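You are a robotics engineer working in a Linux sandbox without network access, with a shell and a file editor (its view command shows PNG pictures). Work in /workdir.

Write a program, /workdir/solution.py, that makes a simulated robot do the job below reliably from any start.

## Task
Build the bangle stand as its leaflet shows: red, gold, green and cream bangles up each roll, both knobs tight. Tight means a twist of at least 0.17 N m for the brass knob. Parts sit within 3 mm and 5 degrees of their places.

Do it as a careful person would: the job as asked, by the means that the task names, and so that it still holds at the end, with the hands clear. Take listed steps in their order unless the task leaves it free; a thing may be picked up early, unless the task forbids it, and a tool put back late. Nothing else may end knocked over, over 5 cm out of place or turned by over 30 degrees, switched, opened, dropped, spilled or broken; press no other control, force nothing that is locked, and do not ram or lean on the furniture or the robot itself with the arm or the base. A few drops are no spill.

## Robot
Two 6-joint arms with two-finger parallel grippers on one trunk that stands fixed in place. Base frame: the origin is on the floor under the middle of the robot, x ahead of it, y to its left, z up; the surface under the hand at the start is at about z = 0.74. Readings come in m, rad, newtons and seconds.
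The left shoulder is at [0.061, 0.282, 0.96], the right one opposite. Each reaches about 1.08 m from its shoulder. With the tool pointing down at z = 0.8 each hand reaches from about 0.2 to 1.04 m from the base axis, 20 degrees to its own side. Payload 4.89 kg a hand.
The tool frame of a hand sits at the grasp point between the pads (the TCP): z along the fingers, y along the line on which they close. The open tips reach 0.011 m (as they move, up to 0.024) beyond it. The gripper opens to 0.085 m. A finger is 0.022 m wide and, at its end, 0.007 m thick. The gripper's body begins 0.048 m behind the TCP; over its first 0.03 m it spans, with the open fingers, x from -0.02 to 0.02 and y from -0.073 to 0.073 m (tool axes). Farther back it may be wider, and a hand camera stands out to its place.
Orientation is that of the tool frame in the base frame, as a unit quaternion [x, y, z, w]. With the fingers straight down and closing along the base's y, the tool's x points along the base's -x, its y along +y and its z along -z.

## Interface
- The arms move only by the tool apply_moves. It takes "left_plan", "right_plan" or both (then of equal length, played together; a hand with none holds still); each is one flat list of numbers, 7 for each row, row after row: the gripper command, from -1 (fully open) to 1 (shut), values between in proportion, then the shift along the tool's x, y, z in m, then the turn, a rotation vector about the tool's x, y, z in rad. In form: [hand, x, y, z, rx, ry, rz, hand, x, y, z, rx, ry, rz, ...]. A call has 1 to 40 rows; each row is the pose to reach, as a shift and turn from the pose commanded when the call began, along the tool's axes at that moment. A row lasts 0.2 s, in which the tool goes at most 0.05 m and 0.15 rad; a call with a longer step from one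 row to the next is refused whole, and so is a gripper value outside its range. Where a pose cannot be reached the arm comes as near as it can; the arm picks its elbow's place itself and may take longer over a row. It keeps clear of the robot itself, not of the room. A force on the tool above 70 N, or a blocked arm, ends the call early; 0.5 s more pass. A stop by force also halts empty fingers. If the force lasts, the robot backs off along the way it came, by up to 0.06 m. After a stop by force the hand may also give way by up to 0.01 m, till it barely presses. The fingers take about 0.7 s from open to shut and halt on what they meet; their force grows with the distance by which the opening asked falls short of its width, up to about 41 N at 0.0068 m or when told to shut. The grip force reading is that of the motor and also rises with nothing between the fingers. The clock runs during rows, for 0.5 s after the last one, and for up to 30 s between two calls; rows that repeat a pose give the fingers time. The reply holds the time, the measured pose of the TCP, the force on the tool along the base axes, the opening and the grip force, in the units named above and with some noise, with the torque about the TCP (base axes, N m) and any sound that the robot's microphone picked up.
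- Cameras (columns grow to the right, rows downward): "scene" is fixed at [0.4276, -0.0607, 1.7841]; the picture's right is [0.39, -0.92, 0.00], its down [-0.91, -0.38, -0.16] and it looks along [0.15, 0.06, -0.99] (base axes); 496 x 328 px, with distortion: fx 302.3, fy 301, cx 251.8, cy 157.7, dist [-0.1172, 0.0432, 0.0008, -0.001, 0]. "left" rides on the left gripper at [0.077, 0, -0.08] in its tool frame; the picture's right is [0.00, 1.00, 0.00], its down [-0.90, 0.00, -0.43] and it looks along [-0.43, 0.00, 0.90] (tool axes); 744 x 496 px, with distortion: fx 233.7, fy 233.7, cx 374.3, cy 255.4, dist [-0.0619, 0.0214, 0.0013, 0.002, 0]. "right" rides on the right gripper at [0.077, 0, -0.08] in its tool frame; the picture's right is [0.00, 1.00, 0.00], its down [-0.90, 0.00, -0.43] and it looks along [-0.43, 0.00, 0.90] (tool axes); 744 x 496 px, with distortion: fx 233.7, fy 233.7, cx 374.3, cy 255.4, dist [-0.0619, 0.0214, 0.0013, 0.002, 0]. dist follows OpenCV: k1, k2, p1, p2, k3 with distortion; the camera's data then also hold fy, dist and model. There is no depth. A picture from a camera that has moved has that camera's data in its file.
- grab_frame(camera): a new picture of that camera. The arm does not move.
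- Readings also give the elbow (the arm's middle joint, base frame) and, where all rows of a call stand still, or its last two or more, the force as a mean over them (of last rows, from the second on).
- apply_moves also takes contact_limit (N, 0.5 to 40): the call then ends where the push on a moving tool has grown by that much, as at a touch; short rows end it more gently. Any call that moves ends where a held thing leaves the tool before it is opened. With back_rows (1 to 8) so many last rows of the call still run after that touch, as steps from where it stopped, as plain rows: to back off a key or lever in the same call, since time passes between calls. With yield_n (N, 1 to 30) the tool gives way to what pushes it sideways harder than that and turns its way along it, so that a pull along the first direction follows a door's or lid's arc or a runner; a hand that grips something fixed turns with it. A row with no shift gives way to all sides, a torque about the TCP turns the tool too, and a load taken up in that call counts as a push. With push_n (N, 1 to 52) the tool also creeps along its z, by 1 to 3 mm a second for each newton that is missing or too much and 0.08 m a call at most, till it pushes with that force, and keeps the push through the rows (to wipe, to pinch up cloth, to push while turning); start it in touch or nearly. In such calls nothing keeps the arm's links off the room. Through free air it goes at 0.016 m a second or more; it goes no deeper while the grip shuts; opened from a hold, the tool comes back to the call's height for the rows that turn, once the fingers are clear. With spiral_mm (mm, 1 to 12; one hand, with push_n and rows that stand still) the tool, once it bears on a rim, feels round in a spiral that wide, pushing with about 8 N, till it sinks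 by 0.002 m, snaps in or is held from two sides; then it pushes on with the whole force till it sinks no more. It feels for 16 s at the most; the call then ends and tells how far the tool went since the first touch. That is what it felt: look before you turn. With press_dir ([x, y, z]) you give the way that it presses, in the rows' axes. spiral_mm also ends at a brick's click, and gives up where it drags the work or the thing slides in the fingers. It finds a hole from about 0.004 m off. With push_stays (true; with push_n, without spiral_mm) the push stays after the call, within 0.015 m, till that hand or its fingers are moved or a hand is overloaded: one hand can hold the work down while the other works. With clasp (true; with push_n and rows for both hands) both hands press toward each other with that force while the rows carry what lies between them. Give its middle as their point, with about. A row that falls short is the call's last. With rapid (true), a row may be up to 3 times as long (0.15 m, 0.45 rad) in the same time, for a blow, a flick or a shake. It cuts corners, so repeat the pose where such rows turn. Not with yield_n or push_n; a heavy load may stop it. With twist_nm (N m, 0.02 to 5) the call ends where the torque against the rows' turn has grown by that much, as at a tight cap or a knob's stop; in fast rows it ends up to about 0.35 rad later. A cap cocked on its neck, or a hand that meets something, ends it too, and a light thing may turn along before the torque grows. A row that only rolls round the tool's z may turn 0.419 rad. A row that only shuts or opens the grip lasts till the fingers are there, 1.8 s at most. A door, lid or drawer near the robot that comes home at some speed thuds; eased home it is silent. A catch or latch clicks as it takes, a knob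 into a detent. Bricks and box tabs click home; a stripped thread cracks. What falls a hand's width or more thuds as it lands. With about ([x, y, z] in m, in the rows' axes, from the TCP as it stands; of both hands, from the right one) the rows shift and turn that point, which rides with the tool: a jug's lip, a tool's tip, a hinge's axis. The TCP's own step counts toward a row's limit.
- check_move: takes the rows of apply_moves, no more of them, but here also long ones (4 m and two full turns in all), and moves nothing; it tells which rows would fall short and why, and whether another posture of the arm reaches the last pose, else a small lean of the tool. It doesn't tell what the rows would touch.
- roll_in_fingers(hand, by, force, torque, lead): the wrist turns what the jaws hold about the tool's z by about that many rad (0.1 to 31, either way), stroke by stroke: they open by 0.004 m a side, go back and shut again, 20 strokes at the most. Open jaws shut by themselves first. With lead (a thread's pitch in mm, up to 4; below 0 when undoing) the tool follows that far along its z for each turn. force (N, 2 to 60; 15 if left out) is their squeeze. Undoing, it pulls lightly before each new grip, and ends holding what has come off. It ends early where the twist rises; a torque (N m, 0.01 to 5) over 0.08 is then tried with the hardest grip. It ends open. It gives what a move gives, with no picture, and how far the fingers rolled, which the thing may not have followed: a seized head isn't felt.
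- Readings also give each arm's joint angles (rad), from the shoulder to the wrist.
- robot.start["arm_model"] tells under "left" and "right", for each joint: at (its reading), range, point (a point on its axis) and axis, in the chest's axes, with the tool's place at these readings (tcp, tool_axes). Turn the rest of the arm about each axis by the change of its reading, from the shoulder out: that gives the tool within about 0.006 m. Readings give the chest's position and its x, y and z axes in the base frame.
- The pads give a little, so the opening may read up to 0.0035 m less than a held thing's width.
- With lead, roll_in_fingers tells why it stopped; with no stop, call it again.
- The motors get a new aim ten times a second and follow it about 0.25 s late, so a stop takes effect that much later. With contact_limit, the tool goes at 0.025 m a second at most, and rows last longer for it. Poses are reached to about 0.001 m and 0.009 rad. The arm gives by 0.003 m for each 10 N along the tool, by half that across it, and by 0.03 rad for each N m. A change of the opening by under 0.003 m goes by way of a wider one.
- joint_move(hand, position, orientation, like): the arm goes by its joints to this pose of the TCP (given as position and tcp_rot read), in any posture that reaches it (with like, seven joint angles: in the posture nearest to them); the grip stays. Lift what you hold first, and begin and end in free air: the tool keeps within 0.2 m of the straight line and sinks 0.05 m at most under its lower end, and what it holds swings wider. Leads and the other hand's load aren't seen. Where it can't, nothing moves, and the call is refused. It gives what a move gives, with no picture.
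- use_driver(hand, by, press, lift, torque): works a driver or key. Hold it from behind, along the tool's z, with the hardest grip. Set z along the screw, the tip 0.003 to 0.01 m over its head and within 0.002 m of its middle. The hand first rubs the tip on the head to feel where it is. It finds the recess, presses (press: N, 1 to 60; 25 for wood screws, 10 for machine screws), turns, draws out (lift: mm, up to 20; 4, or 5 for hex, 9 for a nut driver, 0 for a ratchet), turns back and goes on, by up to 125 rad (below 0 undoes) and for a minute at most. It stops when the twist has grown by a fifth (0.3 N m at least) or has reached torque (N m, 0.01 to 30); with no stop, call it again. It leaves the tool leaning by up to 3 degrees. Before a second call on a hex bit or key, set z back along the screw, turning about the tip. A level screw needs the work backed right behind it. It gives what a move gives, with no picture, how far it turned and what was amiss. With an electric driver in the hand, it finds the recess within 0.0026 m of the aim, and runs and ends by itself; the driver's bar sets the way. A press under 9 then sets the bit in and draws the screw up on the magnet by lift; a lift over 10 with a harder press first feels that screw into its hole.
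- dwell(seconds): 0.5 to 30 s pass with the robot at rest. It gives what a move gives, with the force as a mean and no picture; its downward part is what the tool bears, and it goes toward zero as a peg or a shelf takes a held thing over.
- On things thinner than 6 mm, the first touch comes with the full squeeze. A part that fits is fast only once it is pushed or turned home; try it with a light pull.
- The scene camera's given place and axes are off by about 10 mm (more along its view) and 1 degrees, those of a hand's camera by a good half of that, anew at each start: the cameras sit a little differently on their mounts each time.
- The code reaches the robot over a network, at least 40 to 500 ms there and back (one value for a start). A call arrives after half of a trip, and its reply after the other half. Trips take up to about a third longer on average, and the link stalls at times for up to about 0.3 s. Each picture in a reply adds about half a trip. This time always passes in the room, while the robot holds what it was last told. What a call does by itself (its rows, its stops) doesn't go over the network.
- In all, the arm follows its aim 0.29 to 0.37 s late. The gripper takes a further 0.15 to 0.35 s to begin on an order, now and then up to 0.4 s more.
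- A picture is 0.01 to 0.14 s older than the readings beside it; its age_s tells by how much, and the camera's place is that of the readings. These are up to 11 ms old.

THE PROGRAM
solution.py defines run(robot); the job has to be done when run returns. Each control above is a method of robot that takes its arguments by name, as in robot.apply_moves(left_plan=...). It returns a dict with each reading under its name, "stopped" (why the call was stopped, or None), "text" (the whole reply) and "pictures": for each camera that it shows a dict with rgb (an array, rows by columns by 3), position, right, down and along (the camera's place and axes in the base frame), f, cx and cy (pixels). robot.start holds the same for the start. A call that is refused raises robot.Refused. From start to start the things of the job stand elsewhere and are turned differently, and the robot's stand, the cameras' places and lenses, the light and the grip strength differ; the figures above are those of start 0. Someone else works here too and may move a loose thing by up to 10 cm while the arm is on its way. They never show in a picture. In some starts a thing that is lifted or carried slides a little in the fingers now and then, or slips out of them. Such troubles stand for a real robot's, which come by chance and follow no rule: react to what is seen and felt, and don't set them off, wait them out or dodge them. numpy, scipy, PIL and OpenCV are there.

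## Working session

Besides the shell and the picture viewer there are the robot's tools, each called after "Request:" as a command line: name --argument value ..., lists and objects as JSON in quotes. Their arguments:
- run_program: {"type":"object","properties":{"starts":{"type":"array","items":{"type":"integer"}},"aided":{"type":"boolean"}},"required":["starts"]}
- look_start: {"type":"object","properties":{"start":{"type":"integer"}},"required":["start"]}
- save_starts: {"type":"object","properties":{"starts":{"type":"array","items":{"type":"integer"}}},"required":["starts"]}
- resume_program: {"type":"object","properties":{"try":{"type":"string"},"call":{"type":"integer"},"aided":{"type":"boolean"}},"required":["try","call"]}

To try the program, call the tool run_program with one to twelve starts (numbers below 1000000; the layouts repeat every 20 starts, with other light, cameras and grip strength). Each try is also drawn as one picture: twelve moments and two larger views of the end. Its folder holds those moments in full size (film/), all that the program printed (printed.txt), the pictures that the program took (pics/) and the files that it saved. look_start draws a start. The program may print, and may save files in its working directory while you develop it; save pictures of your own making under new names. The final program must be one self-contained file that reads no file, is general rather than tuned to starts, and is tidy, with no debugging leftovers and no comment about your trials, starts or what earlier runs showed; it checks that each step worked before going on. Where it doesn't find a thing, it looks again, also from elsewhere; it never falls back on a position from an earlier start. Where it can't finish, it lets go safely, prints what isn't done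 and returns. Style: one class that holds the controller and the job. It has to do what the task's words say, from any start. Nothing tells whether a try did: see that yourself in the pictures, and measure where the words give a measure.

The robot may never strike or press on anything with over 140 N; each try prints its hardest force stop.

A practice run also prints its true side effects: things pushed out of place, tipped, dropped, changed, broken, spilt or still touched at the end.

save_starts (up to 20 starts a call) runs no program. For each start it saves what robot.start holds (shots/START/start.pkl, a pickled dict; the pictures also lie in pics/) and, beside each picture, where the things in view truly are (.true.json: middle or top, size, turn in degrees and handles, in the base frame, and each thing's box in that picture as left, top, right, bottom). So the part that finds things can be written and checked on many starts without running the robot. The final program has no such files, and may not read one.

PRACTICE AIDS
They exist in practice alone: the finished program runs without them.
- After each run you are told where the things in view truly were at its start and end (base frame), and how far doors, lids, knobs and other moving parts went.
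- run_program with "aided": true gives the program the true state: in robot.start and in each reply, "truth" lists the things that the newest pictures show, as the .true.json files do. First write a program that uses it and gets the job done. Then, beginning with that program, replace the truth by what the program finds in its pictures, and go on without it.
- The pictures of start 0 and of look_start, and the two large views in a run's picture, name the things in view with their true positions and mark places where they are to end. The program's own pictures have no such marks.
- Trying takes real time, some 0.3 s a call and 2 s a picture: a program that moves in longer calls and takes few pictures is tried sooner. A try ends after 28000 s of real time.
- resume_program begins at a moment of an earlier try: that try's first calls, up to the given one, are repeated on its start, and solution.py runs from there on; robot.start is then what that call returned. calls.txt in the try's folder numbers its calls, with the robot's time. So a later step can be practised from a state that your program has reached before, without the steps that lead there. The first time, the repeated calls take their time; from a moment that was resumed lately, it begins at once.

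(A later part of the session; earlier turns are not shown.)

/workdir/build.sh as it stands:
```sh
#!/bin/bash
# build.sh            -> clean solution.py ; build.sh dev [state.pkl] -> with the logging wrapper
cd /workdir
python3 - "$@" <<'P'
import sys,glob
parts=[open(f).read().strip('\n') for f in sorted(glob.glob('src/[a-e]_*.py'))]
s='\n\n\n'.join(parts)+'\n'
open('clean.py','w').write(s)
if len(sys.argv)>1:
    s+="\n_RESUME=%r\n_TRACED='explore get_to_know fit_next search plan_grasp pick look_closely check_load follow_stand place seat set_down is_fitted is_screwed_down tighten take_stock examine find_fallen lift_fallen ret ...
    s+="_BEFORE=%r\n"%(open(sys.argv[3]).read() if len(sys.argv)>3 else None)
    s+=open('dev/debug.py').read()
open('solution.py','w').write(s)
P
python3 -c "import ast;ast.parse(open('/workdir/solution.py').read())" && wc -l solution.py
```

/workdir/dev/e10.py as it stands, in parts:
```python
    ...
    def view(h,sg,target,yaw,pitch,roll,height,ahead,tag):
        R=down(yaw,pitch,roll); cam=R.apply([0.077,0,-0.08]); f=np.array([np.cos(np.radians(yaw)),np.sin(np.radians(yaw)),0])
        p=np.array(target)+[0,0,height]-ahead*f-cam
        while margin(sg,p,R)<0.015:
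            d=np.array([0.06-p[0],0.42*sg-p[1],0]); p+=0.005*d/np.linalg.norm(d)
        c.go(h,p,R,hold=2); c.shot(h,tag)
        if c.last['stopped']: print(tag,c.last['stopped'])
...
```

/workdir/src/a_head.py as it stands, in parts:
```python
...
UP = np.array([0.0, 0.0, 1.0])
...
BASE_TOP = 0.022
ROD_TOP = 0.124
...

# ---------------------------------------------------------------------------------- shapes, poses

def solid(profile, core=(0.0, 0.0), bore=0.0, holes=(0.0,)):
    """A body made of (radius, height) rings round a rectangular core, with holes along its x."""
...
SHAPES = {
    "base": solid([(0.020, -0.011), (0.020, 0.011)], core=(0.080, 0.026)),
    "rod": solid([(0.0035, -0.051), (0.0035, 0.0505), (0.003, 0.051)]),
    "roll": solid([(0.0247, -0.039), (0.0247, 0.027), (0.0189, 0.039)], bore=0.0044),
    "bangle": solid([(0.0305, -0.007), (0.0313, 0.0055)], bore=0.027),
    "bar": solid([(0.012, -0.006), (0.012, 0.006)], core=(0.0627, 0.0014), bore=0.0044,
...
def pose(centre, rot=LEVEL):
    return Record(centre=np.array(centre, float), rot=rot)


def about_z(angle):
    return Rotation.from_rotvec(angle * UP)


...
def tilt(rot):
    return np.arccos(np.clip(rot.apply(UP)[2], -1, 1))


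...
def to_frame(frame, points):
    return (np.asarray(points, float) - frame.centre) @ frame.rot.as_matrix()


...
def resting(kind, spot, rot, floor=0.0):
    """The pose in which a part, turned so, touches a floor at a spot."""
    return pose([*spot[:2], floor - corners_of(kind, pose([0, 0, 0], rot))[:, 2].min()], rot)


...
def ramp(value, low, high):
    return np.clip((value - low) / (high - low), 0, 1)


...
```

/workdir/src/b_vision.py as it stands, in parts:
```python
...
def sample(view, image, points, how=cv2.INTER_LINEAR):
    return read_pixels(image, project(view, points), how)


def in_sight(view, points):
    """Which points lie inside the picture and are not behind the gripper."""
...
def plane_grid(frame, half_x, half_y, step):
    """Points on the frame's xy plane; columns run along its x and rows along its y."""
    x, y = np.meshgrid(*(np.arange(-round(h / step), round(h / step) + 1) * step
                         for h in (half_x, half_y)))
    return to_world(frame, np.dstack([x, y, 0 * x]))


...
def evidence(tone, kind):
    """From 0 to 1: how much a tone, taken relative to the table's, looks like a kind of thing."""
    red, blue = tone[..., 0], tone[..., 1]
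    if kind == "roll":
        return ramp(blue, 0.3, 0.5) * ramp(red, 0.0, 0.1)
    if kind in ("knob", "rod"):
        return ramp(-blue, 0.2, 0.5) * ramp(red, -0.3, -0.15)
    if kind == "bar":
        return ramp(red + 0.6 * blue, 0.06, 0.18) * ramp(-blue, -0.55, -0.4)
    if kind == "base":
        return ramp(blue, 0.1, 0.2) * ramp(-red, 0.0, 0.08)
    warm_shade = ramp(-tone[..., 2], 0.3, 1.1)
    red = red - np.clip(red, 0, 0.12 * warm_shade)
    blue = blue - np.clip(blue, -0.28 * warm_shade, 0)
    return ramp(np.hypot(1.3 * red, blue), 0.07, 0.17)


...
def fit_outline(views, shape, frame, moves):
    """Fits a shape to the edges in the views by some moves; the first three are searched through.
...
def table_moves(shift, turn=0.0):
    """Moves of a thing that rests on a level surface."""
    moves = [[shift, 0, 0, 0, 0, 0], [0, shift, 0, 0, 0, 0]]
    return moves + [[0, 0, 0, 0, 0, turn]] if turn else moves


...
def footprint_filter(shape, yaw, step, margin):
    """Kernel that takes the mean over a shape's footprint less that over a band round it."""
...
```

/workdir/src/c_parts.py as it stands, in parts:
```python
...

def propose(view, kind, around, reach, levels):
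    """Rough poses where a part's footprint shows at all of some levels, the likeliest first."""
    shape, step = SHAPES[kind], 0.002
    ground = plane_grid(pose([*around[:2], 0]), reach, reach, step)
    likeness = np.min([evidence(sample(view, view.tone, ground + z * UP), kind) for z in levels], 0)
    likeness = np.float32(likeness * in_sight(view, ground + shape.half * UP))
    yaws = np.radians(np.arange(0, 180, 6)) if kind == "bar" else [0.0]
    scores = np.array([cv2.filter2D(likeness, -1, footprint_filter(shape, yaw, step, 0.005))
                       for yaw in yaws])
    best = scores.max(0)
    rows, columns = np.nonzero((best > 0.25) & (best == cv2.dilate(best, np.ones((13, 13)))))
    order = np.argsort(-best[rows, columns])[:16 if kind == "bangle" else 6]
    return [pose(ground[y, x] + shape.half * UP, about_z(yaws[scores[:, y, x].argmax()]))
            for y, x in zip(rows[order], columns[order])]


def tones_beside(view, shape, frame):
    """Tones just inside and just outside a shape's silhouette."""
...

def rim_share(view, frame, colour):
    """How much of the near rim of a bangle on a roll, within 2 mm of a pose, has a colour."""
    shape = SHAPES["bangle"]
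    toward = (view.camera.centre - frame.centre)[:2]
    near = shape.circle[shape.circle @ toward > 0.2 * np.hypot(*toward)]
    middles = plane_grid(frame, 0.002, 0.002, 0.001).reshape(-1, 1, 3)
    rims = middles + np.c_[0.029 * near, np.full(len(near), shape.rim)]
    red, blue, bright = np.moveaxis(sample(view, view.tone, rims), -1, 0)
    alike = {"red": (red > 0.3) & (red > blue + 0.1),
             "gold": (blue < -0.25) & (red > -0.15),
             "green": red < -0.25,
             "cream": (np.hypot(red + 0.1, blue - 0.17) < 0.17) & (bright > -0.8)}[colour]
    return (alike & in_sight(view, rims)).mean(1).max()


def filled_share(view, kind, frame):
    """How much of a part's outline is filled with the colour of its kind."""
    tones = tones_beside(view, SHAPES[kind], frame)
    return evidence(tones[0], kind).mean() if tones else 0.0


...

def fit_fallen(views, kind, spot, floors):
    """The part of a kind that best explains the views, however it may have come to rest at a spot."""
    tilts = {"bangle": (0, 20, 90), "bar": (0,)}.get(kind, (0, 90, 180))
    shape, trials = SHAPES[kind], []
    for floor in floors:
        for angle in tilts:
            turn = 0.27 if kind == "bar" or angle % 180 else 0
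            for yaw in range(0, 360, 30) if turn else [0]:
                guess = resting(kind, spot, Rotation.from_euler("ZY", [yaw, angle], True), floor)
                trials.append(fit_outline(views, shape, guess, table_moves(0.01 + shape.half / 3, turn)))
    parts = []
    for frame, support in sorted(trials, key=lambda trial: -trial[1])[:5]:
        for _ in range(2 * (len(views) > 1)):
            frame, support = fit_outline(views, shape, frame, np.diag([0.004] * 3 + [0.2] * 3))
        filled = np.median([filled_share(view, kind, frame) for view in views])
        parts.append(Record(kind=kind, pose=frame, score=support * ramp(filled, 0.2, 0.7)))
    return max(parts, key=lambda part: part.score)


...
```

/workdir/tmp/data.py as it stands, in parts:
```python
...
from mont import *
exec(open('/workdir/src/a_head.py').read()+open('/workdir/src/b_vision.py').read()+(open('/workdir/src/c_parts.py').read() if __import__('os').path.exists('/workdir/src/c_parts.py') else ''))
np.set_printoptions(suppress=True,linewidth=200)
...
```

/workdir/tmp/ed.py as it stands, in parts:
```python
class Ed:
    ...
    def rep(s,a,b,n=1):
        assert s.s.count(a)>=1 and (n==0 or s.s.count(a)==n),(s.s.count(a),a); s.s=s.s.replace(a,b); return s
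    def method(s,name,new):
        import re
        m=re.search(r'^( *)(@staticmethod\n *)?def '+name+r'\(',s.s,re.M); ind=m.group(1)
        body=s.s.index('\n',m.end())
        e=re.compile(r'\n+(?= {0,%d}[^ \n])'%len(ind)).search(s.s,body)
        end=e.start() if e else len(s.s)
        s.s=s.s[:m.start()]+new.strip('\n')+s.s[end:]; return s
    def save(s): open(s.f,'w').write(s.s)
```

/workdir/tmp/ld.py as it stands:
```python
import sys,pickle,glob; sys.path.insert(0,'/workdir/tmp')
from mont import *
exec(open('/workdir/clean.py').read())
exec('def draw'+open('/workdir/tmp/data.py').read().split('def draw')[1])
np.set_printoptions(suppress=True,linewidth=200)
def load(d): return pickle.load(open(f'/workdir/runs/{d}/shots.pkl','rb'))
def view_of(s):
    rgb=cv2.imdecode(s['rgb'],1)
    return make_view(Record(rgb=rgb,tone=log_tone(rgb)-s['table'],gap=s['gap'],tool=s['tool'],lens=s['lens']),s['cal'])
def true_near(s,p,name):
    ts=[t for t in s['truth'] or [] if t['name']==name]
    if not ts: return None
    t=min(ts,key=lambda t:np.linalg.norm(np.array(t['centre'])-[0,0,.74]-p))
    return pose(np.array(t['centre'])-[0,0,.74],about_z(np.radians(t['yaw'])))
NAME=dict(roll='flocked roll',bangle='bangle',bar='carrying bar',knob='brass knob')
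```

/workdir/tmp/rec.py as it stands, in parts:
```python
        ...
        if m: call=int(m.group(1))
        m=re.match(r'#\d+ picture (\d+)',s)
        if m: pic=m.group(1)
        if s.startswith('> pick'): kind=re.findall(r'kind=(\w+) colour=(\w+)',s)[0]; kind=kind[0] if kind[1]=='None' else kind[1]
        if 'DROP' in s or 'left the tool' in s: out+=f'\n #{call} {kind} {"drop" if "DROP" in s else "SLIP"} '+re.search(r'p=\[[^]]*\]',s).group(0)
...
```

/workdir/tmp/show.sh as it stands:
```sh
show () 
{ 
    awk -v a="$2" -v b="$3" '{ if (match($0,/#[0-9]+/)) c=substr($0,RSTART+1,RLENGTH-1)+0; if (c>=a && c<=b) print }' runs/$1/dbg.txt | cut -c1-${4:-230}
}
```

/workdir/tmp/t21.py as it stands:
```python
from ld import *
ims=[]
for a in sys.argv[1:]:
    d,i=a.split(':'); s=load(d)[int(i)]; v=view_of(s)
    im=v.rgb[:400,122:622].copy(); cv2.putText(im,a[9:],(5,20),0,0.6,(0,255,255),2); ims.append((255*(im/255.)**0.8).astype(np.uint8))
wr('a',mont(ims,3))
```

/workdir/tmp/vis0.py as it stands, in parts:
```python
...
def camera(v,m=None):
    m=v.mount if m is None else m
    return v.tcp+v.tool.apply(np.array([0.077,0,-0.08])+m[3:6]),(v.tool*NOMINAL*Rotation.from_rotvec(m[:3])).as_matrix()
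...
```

View /workdir/tmp/a.png

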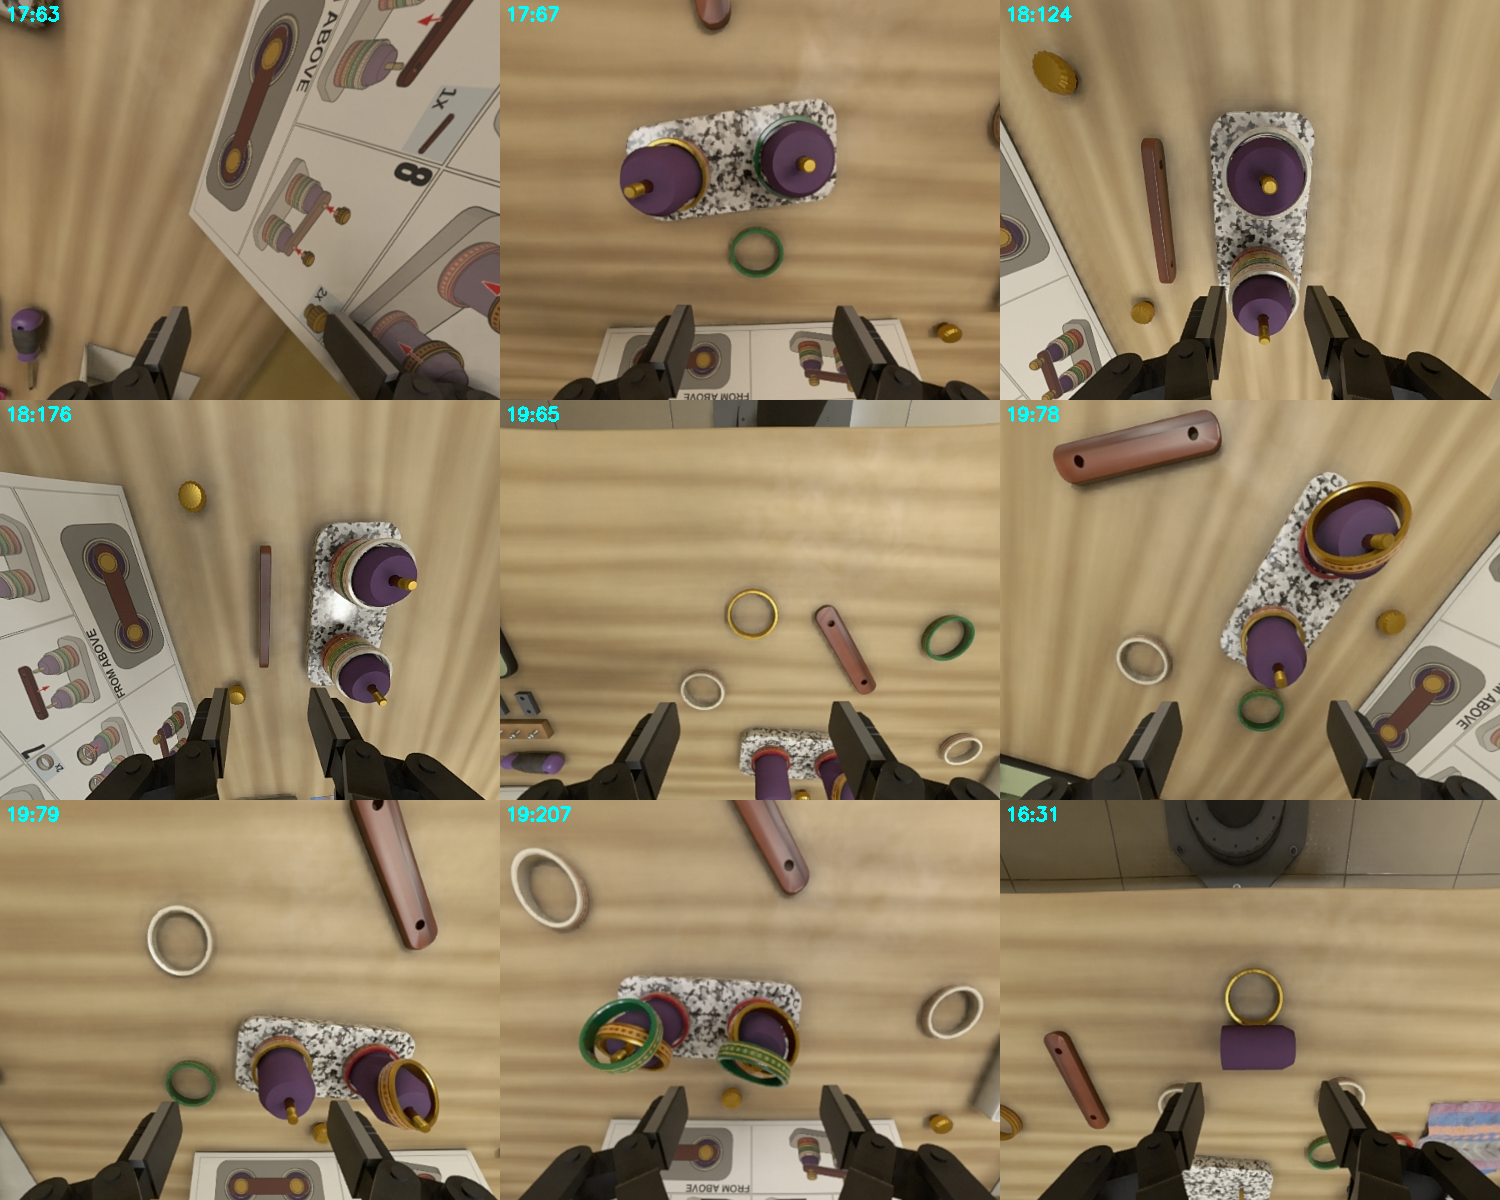

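```bash
cd /workdir; source tmp/show.sh; show 027_start16 73 121 170 | grep -v "fallen {\|picture\|TRUE\|examine" | sed 's/T=\[[^]]*\]//' | awk '/lift_fallen \{/{p=1} /> find_fallen/{p=0} p'; cd tmp;  python3 t21.py 027_start16:27 027_start16:35 027_start16:39 027_start16:72 027_start16:76 027_start16:87
```

```text
(no output)
```

View /workdir/tmp/a.png

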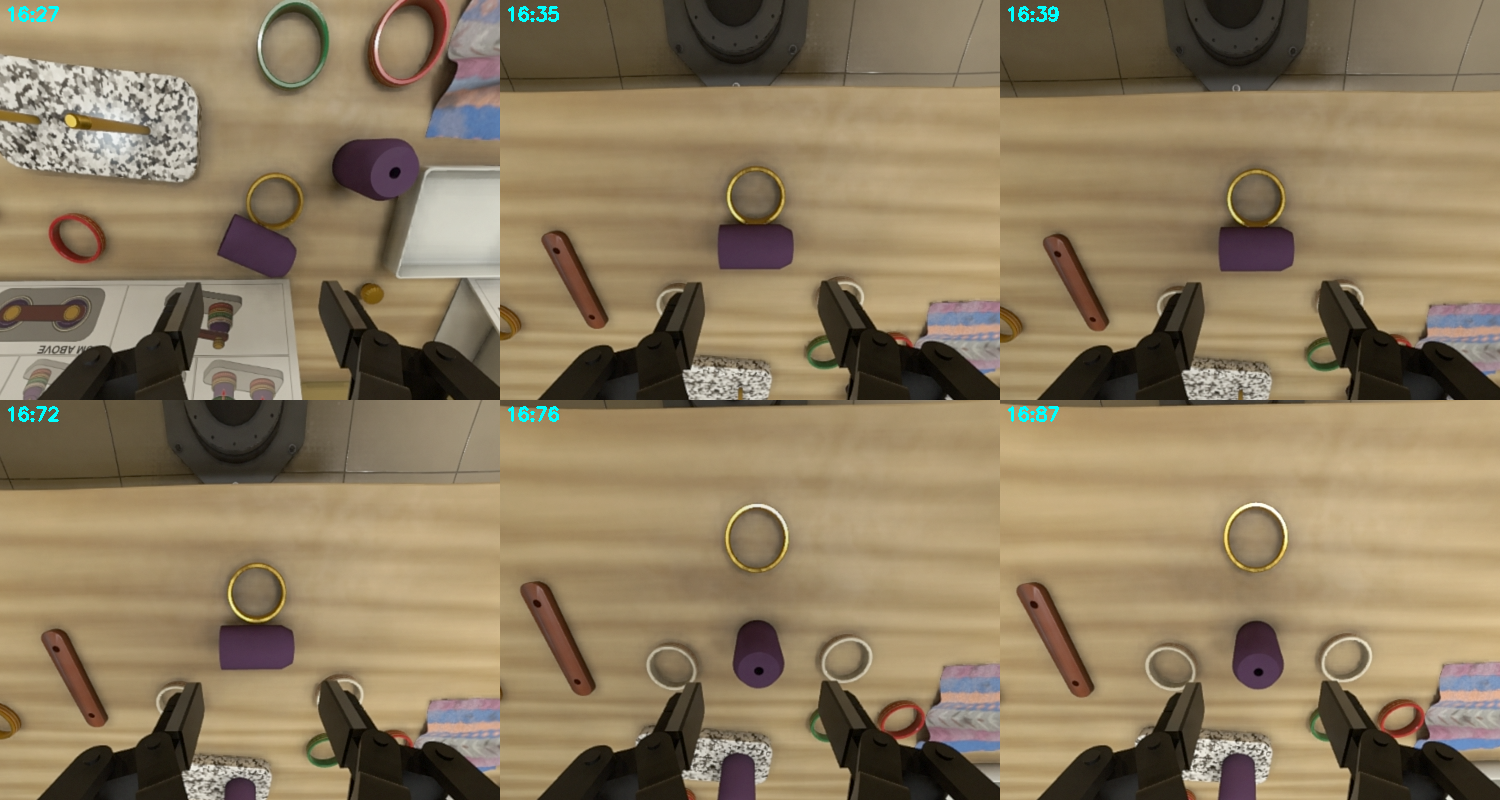

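```bash
cd /workdir; source tmp/show.sh; show 027_start16 73 121 220 | sed 's/T=\[[^]]*\]//' | awk '/> lift_fallen/{p=1} /> find_fallen/{p=0} p' | cut -c1-170;  show 027_start16 277 295 220 | sed 's/T=\[[^]]*\]//' | awk '/> lift_fallen/{p=1} /> find_fallen/{p=0} p' | cut -c1-170
```

```text
    > lift_fallen {kind=roll pose=P(875.2 129.0 24.4|-26.3 62.3 -89.8) score=0.9348 arm=left view=view}
      #74 t=163.6 apply l n=2  p=[862.5, 101.6, 177.1] F=[-0.4, -0.6, -0.5]  gap=0.0668 0.1  
      #75 t=165.3 apply l n=4  p=[861.3, 101.2, 216.0] F=[-0.9, -0.5, -0.7]  gap=0.0668 0.1  
      #76 t=167.3 apply l n=5  p=[874.5, 125.4, 214.5] F=[-0.3, 0.4, -0.9]  gap=0.0668 0.0  
      #77 t=173.4 apply l n=14 {'contact_limit': 8} p=[874.1, 126.5, 84.9] F=[-1.3, 0.1, 0.3]  gap=0.0668 0.0  
      #78 t=176.4 apply l n=6 {'contact_limit': 8} p=[874.7, 126.8, 32.8] F=[0.9, 0.1, -0.5]  gap=0.0668 0.1  
      #79 t=178.2 apply l n=2  p=[874.7, 126.8, 33.0] F=[0.5, -0.4, -0.1]  gap=0.0488 14.3  
    < lift_fallen = True
    > set_down left
      #80 t=181.0 apply l n=9  p=[874.4, 125.6, 214.9] F=[0.1, 0.2, -0.6]  gap=0.0488 13.9  
      #81 t=184.8 apply l n=14  p=[501.0, 48.7, 176.4] F=[0.9, 0.0, -1.4]  gap=0.0488 13.7  
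      #82 t=191.9 apply l n=16 {'contact_limit': 4} p=[501.4, 48.1, 33.1] F=[0.5, -0.5, -0.4]  gap=0.0488 14.0 stopped in row 16 (left hand): the force on the tool change
      #83 t=193.7 apply l n=2  p=[501.4, 48.1, 33.1] F=[0.2, -1.2, 0.0]  gap=0.062 0.1  
      #84 t=196.0 apply l n=7  p=[500.9, 48.0, 169.8] F=[-0.5, 0.3, 0.4]  gap=0.062 0.1  
    < set_down = [0.501, 0.05, 0.025]
    > lift_fallen {kind=roll pose=P(501.7 50.4 24.7|179.2 74.9 -89.5) score=0.9431 arm=left view=view}
      #96 t=222.1 apply l n=2  p=[487.6, 20.5, 181.0] F=[-0.3, 0.5, 0.3]  gap=0.066 0.1  
      #97 t=223.9 apply l n=4  p=[487.6, 20.5, 213.3] F=[0.0, -0.3, 0.1]  gap=0.066 0.0  
      #98 t=226.7 apply l n=9  p=[501.8, 54.2, 214.7] F=[-0.1, 0.7, 0.3]  gap=0.066 0.0  
      #99 t=233.1 apply l n=14 {'contact_limit': 8} p=[502.5, 52.9, 79.5] F=[0.8, 0.6, 0.4]  gap=0.066 0.0  
      #100 t=234.6 apply l n=3  p=[501.3, 54.7, 77.3] F=[-0.3, 0.4, -0.3]  gap=0.066 0.1  
      #101 t=236.2 apply l n=3  p=[502.0, 53.5, 78.4] F=[0.3, -0.5, 0.2]  gap=0.066 0.1  
      #102 t=239.2 apply l n=6 {'contact_limit': 8} p=[501.5, 53.7, 27.7] F=[-0.2, -1.1, -0.8]  gap=0.066 0.1  
      #103 t=245.3 apply l n=2  p=[501.9, 53.8, 28.7] F=[0.0, -0.7, 4.2]  gap=0.05 18.8  
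    < lift_fallen = True
    > set_down left
      #104 t=248.2 apply l n=9  p=[500.0, 56.2, 213.5] F=[0.2, 0.6, -0.9]  gap=0.0499 17.6  
      #105 t=250.0 apply l n=4  p=[500.7, 51.3, 173.1] F=[-0.6, 0.8, 0.1]  gap=0.0499 16.9  
      #106 t=256.9 apply l n=16 {'contact_limit': 4} p=[500.5, 52.9, 29.4] F=[0.2, 0.3, 1.0]  gap=0.0499 16.9 stopped in row 16 (left hand): the force on the tool changed
      #107 t=258.7 apply l n=2  p=[500.4, 52.9, 29.4] F=[-0.5, -0.5, 0.2]  gap=0.062 0.0  
      #108 t=261.0 apply l n=7  p=[500.9, 54.8, 168.2] F=[0.1, -0.5, -0.4]  gap=0.062 0.1  
    < set_down = [0.501, 0.05, 0.026]
    > lift_fallen {kind=roll pose=P(501.3 49.7 24.5|5.2 87.7 -84.3) score=0.938 arm=left view=view}
      #120 t=287.3 apply l n=2  p=[485.5, 20.0, 179.8] F=[0.6, -0.2, 0.4]  gap=0.0659 0.1  
      #121 t=289.0 apply l n=4  p=[486.2, 20.5, 215.1] F=[-1.3, -0.2, 0.3]  gap=0.0659 0.1  
    > lift_fallen {kind=roll pose=P(505.1 51.7 24.5|179.7 82.9 -89.9) score=0.8754 arm=left view=view}
      #278 t=698.1 apply l n=2  p=[490.6, 23.7, 178.3] F=[0.0, -0.2, -0.6]  gap=0.0666 0.0  
      #279 t=699.9 apply l n=4  p=[490.9, 22.8, 214.6] F=[-0.6, 0.1, 0.3]  gap=0.0666 0.0  
      #280 t=704.9 apply l n=20  p=[504.0, 50.9, 214.9] F=[0.2, 0.4, 1.0]  gap=0.0666 0.0  
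      #281 t=706.9 apply l n=5  p=[505.7, 54.8, 215.9] F=[-0.5, 1.1, 0.1]  gap=0.0666 0.0  
      #282 t=713.1 apply l n=14 {'contact_limit': 8} p=[504.5, 54.8, 83.9] F=[-0.1, 0.0, 0.0]  gap=0.0666 0.1  
      #283 t=714.6 apply l n=3  p=[505.3, 55.5, 84.9] F=[-0.4, 0.2, 0.1]  gap=0.0666 0.0  
      #284 t=717.6 apply l n=5 {'contact_limit': 8} p=[504.0, 54.8, 35.1] F=[-0.4, -0.1, 0.2]  gap=0.0666 0.1  
      #285 t=719.4 apply l n=2  p=[504.2, 54.9, 36.3] F=[-0.2, 0.1, 2.4]  gap=0.0501 20.0  
    < lift_fallen = True
    > set_down left
      #286 t=722.0 apply l n=8  p=[505.5, 56.7, 213.9] F=[0.3, 0.0, 0.3]  gap=0.0501 19.9  
      #287 t=727.0 apply l n=20  p=[538.1, 57.7, 213.8] F=[-0.3, 0.1, -0.8]  gap=0.0501 20.1  
      #288 t=731.2 apply l n=16  p=[561.8, 59.4, 190.7] F=[-0.1, 0.5, -0.4]  gap=0.0501 19.8  
      #289 t=738.2 apply l n=16 {'contact_limit': 4} p=[561.2, 60.1, 46.5] F=[0.1, 0.0, 0.2]  gap=0.0501 20.0 stopped in row 16 (left hand): the force on the tool changed
      #290 t=740.0 apply l n=2  p=[561.1, 60.1, 46.9] F=[0.0, -0.2, -1.2]  gap=0.0625 0.0  
      #291 t=742.4 apply l n=7  p=[560.8, 60.7, 169.2] F=[-0.1, -0.7, -1.0]  gap=0.0625 0.1  
    < set_down = [0.56, 0.05, 0.042]
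```

```bash
cd /workdir/tmp; cat > e1.py <<'E'
from ed import Ed
a=Ed('a_head.py')
a.rep('''

# ---------------------------------------------------------------------------------- shapes, poses''','''
# How fallen parts may come to rest: tilted by so many degrees about their y and x, and with their
# lowest point on the table or at such heights on the stand.
RESTS = {"roll": Record(tilts=[(0, 0), (70, 0), (90, 0), (110, 0), (180, 0)], floors=(0, BASE_TOP)),
         "bangle": Record(tilts=[(0, 0), (20, 0), (45, 0), (70, 0), (90, 0)], floors=(0, BASE_TOP, 0.06)),
         "bar": Record(tilts=[(0, 0), (12, 0), (0, 90)], floors=(0, BASE_TOP, 0.1, ROD_TOP)),
         "knob": Record(tilts=[(0, 0), (90, 0), (180, 0)], floors=(0, BASE_TOP, 0.112))}


# ---------------------------------------------------------------------------------- shapes, poses''')
a.save()
b=Ed('b_vision.py')
b.rep('''looks like a kind of thing."""
    red, blue = tone[..., 0], tone[..., 1]
''','''looks like a thing or colour."""
    red, blue = tone[..., 0], tone[..., 1]
    if kind == "red":
        return ramp(red, 0.15, 0.35) * ramp(red - blue, 0.0, 0.15)
    if kind == "gold":
        return ramp(-blue, 0.15, 0.3) * ramp(red, -0.22, -0.1)
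    if kind == "green":
        return ramp(-red, 0.17, 0.3)
    if kind == "cream":
        return ramp(-np.hypot(red + 0.1, blue - 0.18), -0.17, -0.1) * ramp(tone[..., 2], -1, -0.6)
''')
b.save()
c=Ed('c_parts.py')
c.method('propose','''
def propose(view, kind, look, around, reach, levels, least):
    """Rough poses where a part's footprint has a look at each of some levels, the likeliest first."""
    shape, step = SHAPES[kind], 0.002
    ground = plane_grid(pose([*around[:2], 0]), reach, reach, step)
    likeness = np.min([evidence(sample(view, view.tone, ground + z * UP), look) for z in levels], 0)
    likeness = np.float32(likeness * in_sight(view, ground + np.mean(levels) * UP))
    yaws = np.radians(np.arange(0, 180, 6)) if kind == "bar" else [0.0]
    scores = np.array([cv2.filter2D(likeness, -1, footprint_filter(shape, yaw, step, 0.005))
                       for yaw in yaws])
    best = scores.max(0)
    rows, columns = np.nonzero((best > least) & (best == cv2.dilate(best, np.ones((13, 13)))))
    order = np.argsort(-best[rows, columns])[:16 if look == "bangle" else 6]
    return [pose(ground[y, x] + shape.half * UP, about_z(yaws[scores[:, y, x].argmax()]))
            for y, x in zip(rows[order], columns[order])]
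''')
c.rep("propose(view, kind, around, reach, levels):\n        moves","propose(view, kind, kind, around, reach, levels, 0.25):\n        moves")
c.method('rim_share','''
def rim_share(view, frame, colour):
    """How much of the near rim of a bangle on a roll, within 2 mm of a pose, has a colour."""
    shape = SHAPES["bangle"]
    toward = (view.camera.centre - frame.centre)[:2]
    near = shape.circle[shape.circle @ toward > 0.2 * np.hypot(*toward)]
    middles = plane_grid(frame, 0.002, 0.002, 0.001).reshape(-1, 1, 3)
    rims = middles + np.c_[0.029 * near, np.full(len(near), shape.rim)]
    return (evidence(sample(view, view.tone, rims), colour) * in_sight(view, rims)).mean(1).max()
''')
c.method('filled_share','''
def look_beside(view, kind, look, frame):
    """How much a part's silhouette has a look just inside, and just outside."""
    tones = tones_beside(view, SHAPES[kind], frame)
    return [evidence(side, look).mean() for side in tones] if tones else [0.0, 0.0]
''')
c.method('fit_fallen','''
def fit_fallen(views, kind, look, spot, floor):
    """The part that best explains the views, however it has come to rest at a spot on a floor."""
    shape, trials = SHAPES[kind], []
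    for lean, roll in RESTS[kind].tilts:
        turn = 0.27 if kind == "bar" or lean % 180 else 0
        for yaw in range(0, 360, 30) if turn else [0]:
            guess = resting(kind, spot, Rotation.from_euler("ZYX", [yaw, lean, roll], True), floor)
            trials.append(fit_outline(views, shape, guess, table_moves(0.01 + shape.half / 3, turn)))
    parts = []
    for frame, support in sorted(trials, key=lambda trial: -trial[1])[:5]:
        for _ in range(2 * (len(views) > 1)):
            frame, support = fit_outline(views, shape, frame, np.diag([0.004] * 3 + [0.2] * 3))
        inside, outside = np.mean([look_beside(view, kind, look, frame) for view in views], axis=0)
        parts.append(Record(kind=kind, pose=frame, score=support * ramp(inside - outside, 0, 0.4), dbg=(support,inside,outside)))
    return max(parts, key=lambda part: part.score)
''')
c.save()
E
python3 e1.py; cd ..; ./build.sh; cd tmp; cat > t22.py <<'E'
from ld import *
import re,time
from multiprocessing import Pool
def steps_of(d):
    out={}; cur=None
    for l in open(f'/workdir/runs/{d}/dbg.txt'):
        s=l.strip()
        if s.startswith('> pick'): cur=re.findall(r'kind=(\w+) colour=(\w+)',s)[0]
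        if s.startswith('> examine'): spot=eval(s[s.index('['):]); pics=[]
        m=re.match(r'#\d+ picture (\d+)',s)
        if m:
            out[int(m.group(1))]=(cur,locals().get('spot'))
    return out
def work(job):
    d,i,kind,colour,spot=job; S=load(d); V=[view_of(S[j]) for j in (i+1,i,i+2)]
    look=kind if colour=='None' else colour; stand=S[i]['stand']; t=time.time(); P=[]
    for floor in RESTS[kind].floors:
        for g in propose(V[0],kind,look,np.array(spot),0.05,[floor+SHAPES[kind].half],0.12)[:2]:
            if floor==0 or (np.abs(to_frame(stand,g.centre)[:2])<[0.12,0.066]).all(): P.append(fit_fallen(V,kind,look,g.centre,floor))
    T=[t for t in S[i+1]['truth'] if t['name']==NAME[kind] and np.hypot(*(np.array(t['centre'])-spot)[:2])<0.04]
    tr=' '.join('z%.0f/%d'%((t['centre'][2]-.74)*1e3,t['tilt']) for t in T)
    if not P: return f'{d[9:]}:{i} {look} none | {tr}'
    r=max(P,key=lambda p:p.score); e=min([np.linalg.norm(np.array(t['centre'])-[0,0,.74]-r.pose.centre) for t in T]+[1])*1e3
    return f'{d[9:]}:{i} {look} {"OK " if e<4 else "BAD"} {r.score:.2f} {np.round(r.dbg,2)} z{r.pose.centre[2]*1e3:.0f}/{np.degrees(tilt(r.pose.rot)):.0f} e{e:.0f} | {tr} {time.time()-t:.0f}s'
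if __name__=='__main__':
    jobs=[]
    for d in sys.argv[1:]:
        S=load(d); st=steps_of(d); i=0; seen=[]
        while i<len(S):
            if S[i]['tag'].startswith('examine'):
                (k,c),spot=st[i]
                if not any(k2==k and np.hypot(spot[0]-s2[0],spot[1]-s2[1])<0.02 for k2,s2 in seen): jobs.append((d,i,k,c,spot))
                seen.append((k,spot)); i+=3
            else: i+=1
    jobs+=[('027_start19',78,'bangle','gold',[0.668,0.036,0.088]),('027_start19',205,'bangle','green',[0.689,0.022,0.1]),('027_start19',209,'bangle','green',[0.659,-0.081,0.1])]
    with Pool(2) as p:
        for r in p.imap(work,jobs): print(r)
E
time python3 t22.py 027_start16 027_start17 027_start18 027_start19; sed -i 's/^def rim_colours.*/def rim_colours(view, frame):\n    return np.array([rim_share(view,frame,c) for c in COLOURS])\ndef old(view, frame):/' t18.py;  python3 t18.py 022_start3 022_start4 022_start5 022_start6 022_start7 022_start9 021_start0 021_start1 021_start2 021_start8 024_start12 024_start14 024_start15| head -8
```

```text
1490 solution.py
16:26 roll OK  0.94 [0.94 1.   0.  ] z24/90 e1 | z25/90 15s
16:30 roll OK  0.94 [0.94 1.   0.  ] z25/90 e1 | z25/90 15s
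16:67 roll OK  0.91 [0.91 0.93 0.  ] z61/0 e1 | z61/0 23s
16:75 roll OK  0.99 [0.99 1.   0.  ] z39/0 e1 | z39/0 7s
16:97 roll OK  0.95 [0.95 1.   0.  ] z25/90 e0 | z25/90 15s
16:144 green OK  0.89 [0.89 0.79 0.  ] z7/2 e1 | z7/0 22s
16:155 green none | 
16:158 green none | 
16:176 cream OK  0.93 [0.93 0.83 0.13] z7/0 e1 | z7/180 23s
16:229 knob OK  0.99 [0.99 1.   0.  ] z11/178 e0 | z11/180 5s
16:233 knob OK  0.90 [0.9  0.93 0.  ] z14/89 e1 | z14/90 1s
16:259 knob OK  0.94 [0.94 0.99 0.  ] z13/93 e1 | z14/90 1s
16:285 knob BAD 0.77 [0.77 0.67 0.01] z133/92 e1000 |  1s
17:63 green none | 
17:66 green OK  0.91 [0.91 0.82 0.  ] z6/1 e1 | z7/0 18s
17:97 knob OK  0.91 [0.91 1.   0.  ] z13/86 e1 | z14/90 1s
17:101 knob OK  0.88 [0.88 0.96 0.  ] z13/88 e0 | z13/90 1s
17:118 knob OK  0.98 [0.98 1.   0.  ] z11/178 e0 | z11/180 2s
17:122 knob OK  0.93 [0.93 0.91 0.  ] z14/89 e1 | z13/90 1s
17:141 knob BAD 0.53 [0.53 0.78 0.13] z9/99 e1000 |  2s
17:150 knob BAD 0.20 [0.47 0.17 0.  ] z122/90 e1000 |  8s
17:173 knob BAD 0.80 [0.8  0.88 0.  ] z132/76 e1000 |  3s
17:177 knob none | 
17:182 knob OK  0.74 [0.74 0.87 0.  ] z132/91 e2 | z130/0 4s
17:189 knob BAD 0.20 [0.58 0.14 0.01] z34/88 e1000 |  2s
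18:34 roll OK  0.95 [0.95 0.97 0.  ] z25/91 e1 | z25/90 14s
18:38 roll OK  0.98 [0.98 0.99 0.  ] z39/0 e1 | z39/0 7s
18:70 gold OK  0.96 [0.96 0.88 0.  ] z8/3 e1 | z7/0 21s
18:86 green OK  0.95 [0.95 0.87 0.  ] z6/2 e1 | z7/0 22s
18:130 bar BAD 0.59 [0.59 0.81 0.07] z9/13 e1000 |  18s
18:150 bar BAD 0.33 [0.46 0.72 0.43] z10/93 e1000 |  19s
18:161 bar OK  0.96 [0.96 0.98 0.  ] z14/91 e0 | z14/90 69s
19:31 roll OK  0.97 [0.97 1.   0.  ] z39/0 e0 | z39/0 15s
19:53 red OK  0.89 [0.89 0.86 0.  ] z7/2 e0 | z7/0 22s
19:78 green BAD 0.09 [0.36 0.17 0.07] z33/69 e79 | z29/0 z43/0 51s
19:86 green none | z29/0 z88/41
19:89 green none | 
19:92 green OK  0.96 [0.96 0.87 0.  ] z7/1 e1 | z7/0 20s
19:111 green OK  0.92 [0.92 0.84 0.  ] z7/2 e1 | z7/0 22s
19:126 green OK  0.90 [0.9  0.81 0.  ] z7/2 e0 | z7/0 21s
19:203 green none | 
19:206 green BAD 0.71 [0.71 0.5  0.09] z54/88 e41 | z29/0 z88/46 z100/48 71s
19:225 green none | 
19:229 green none | 
19:248 green none | 
19:263 green none | 
19:78 gold BAD 0.45 [0.53 0.42 0.08] z77/28 e14 | z29/0 z88/46 100s
19:205 green BAD 0.71 [0.75 0.38 0.  ] z96/47 e6 | z29/0 z88/46 z100/48 63s
19:209 green BAD 0.66 [0.66 0.65 0.09] z88/47 e15 | z29/0 z88/38 z102/50 47s
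('cream', 'next') 26 red 0.00..0.02 gold 0.00..0.18 green 0.90..1.00 cream 0.09..0.29
('cream', 'there') 26 red 0.00..0.00 gold 0.00..0.03 green 0.00..0.22 cream 1.00..1.00
('gold', 'next') 26 red 0.90..1.00 gold 0.00..0.00 green 0.00..0.00 cream 0.02..0.16
('gold', 'there') 26 red 0.02..0.48 gold 1.00..1.00 green 0.00..0.00 cream 0.01..0.30
('green', 'next') 26 red 0.03..0.26 gold 0.60..1.00 green 0.00..0.00 cream 0.05..0.23
('green', 'there') 26 red 0.00..0.01 gold 0.00..0.58 green 1.00..1.00 cream 0.08..0.34
('red', 'next') 26 red 0.00..0.00 gold 0.00..0.00 green 0.00..0.00 cream 0.65..1.00
('red', 'there') 26 red 0.95..1.00 gold 0.00..0.00 green 0.00..0.00 cream 0.00..0.42
real	6m41.381s
user	12m42.951s
sys	0m12.892s
```

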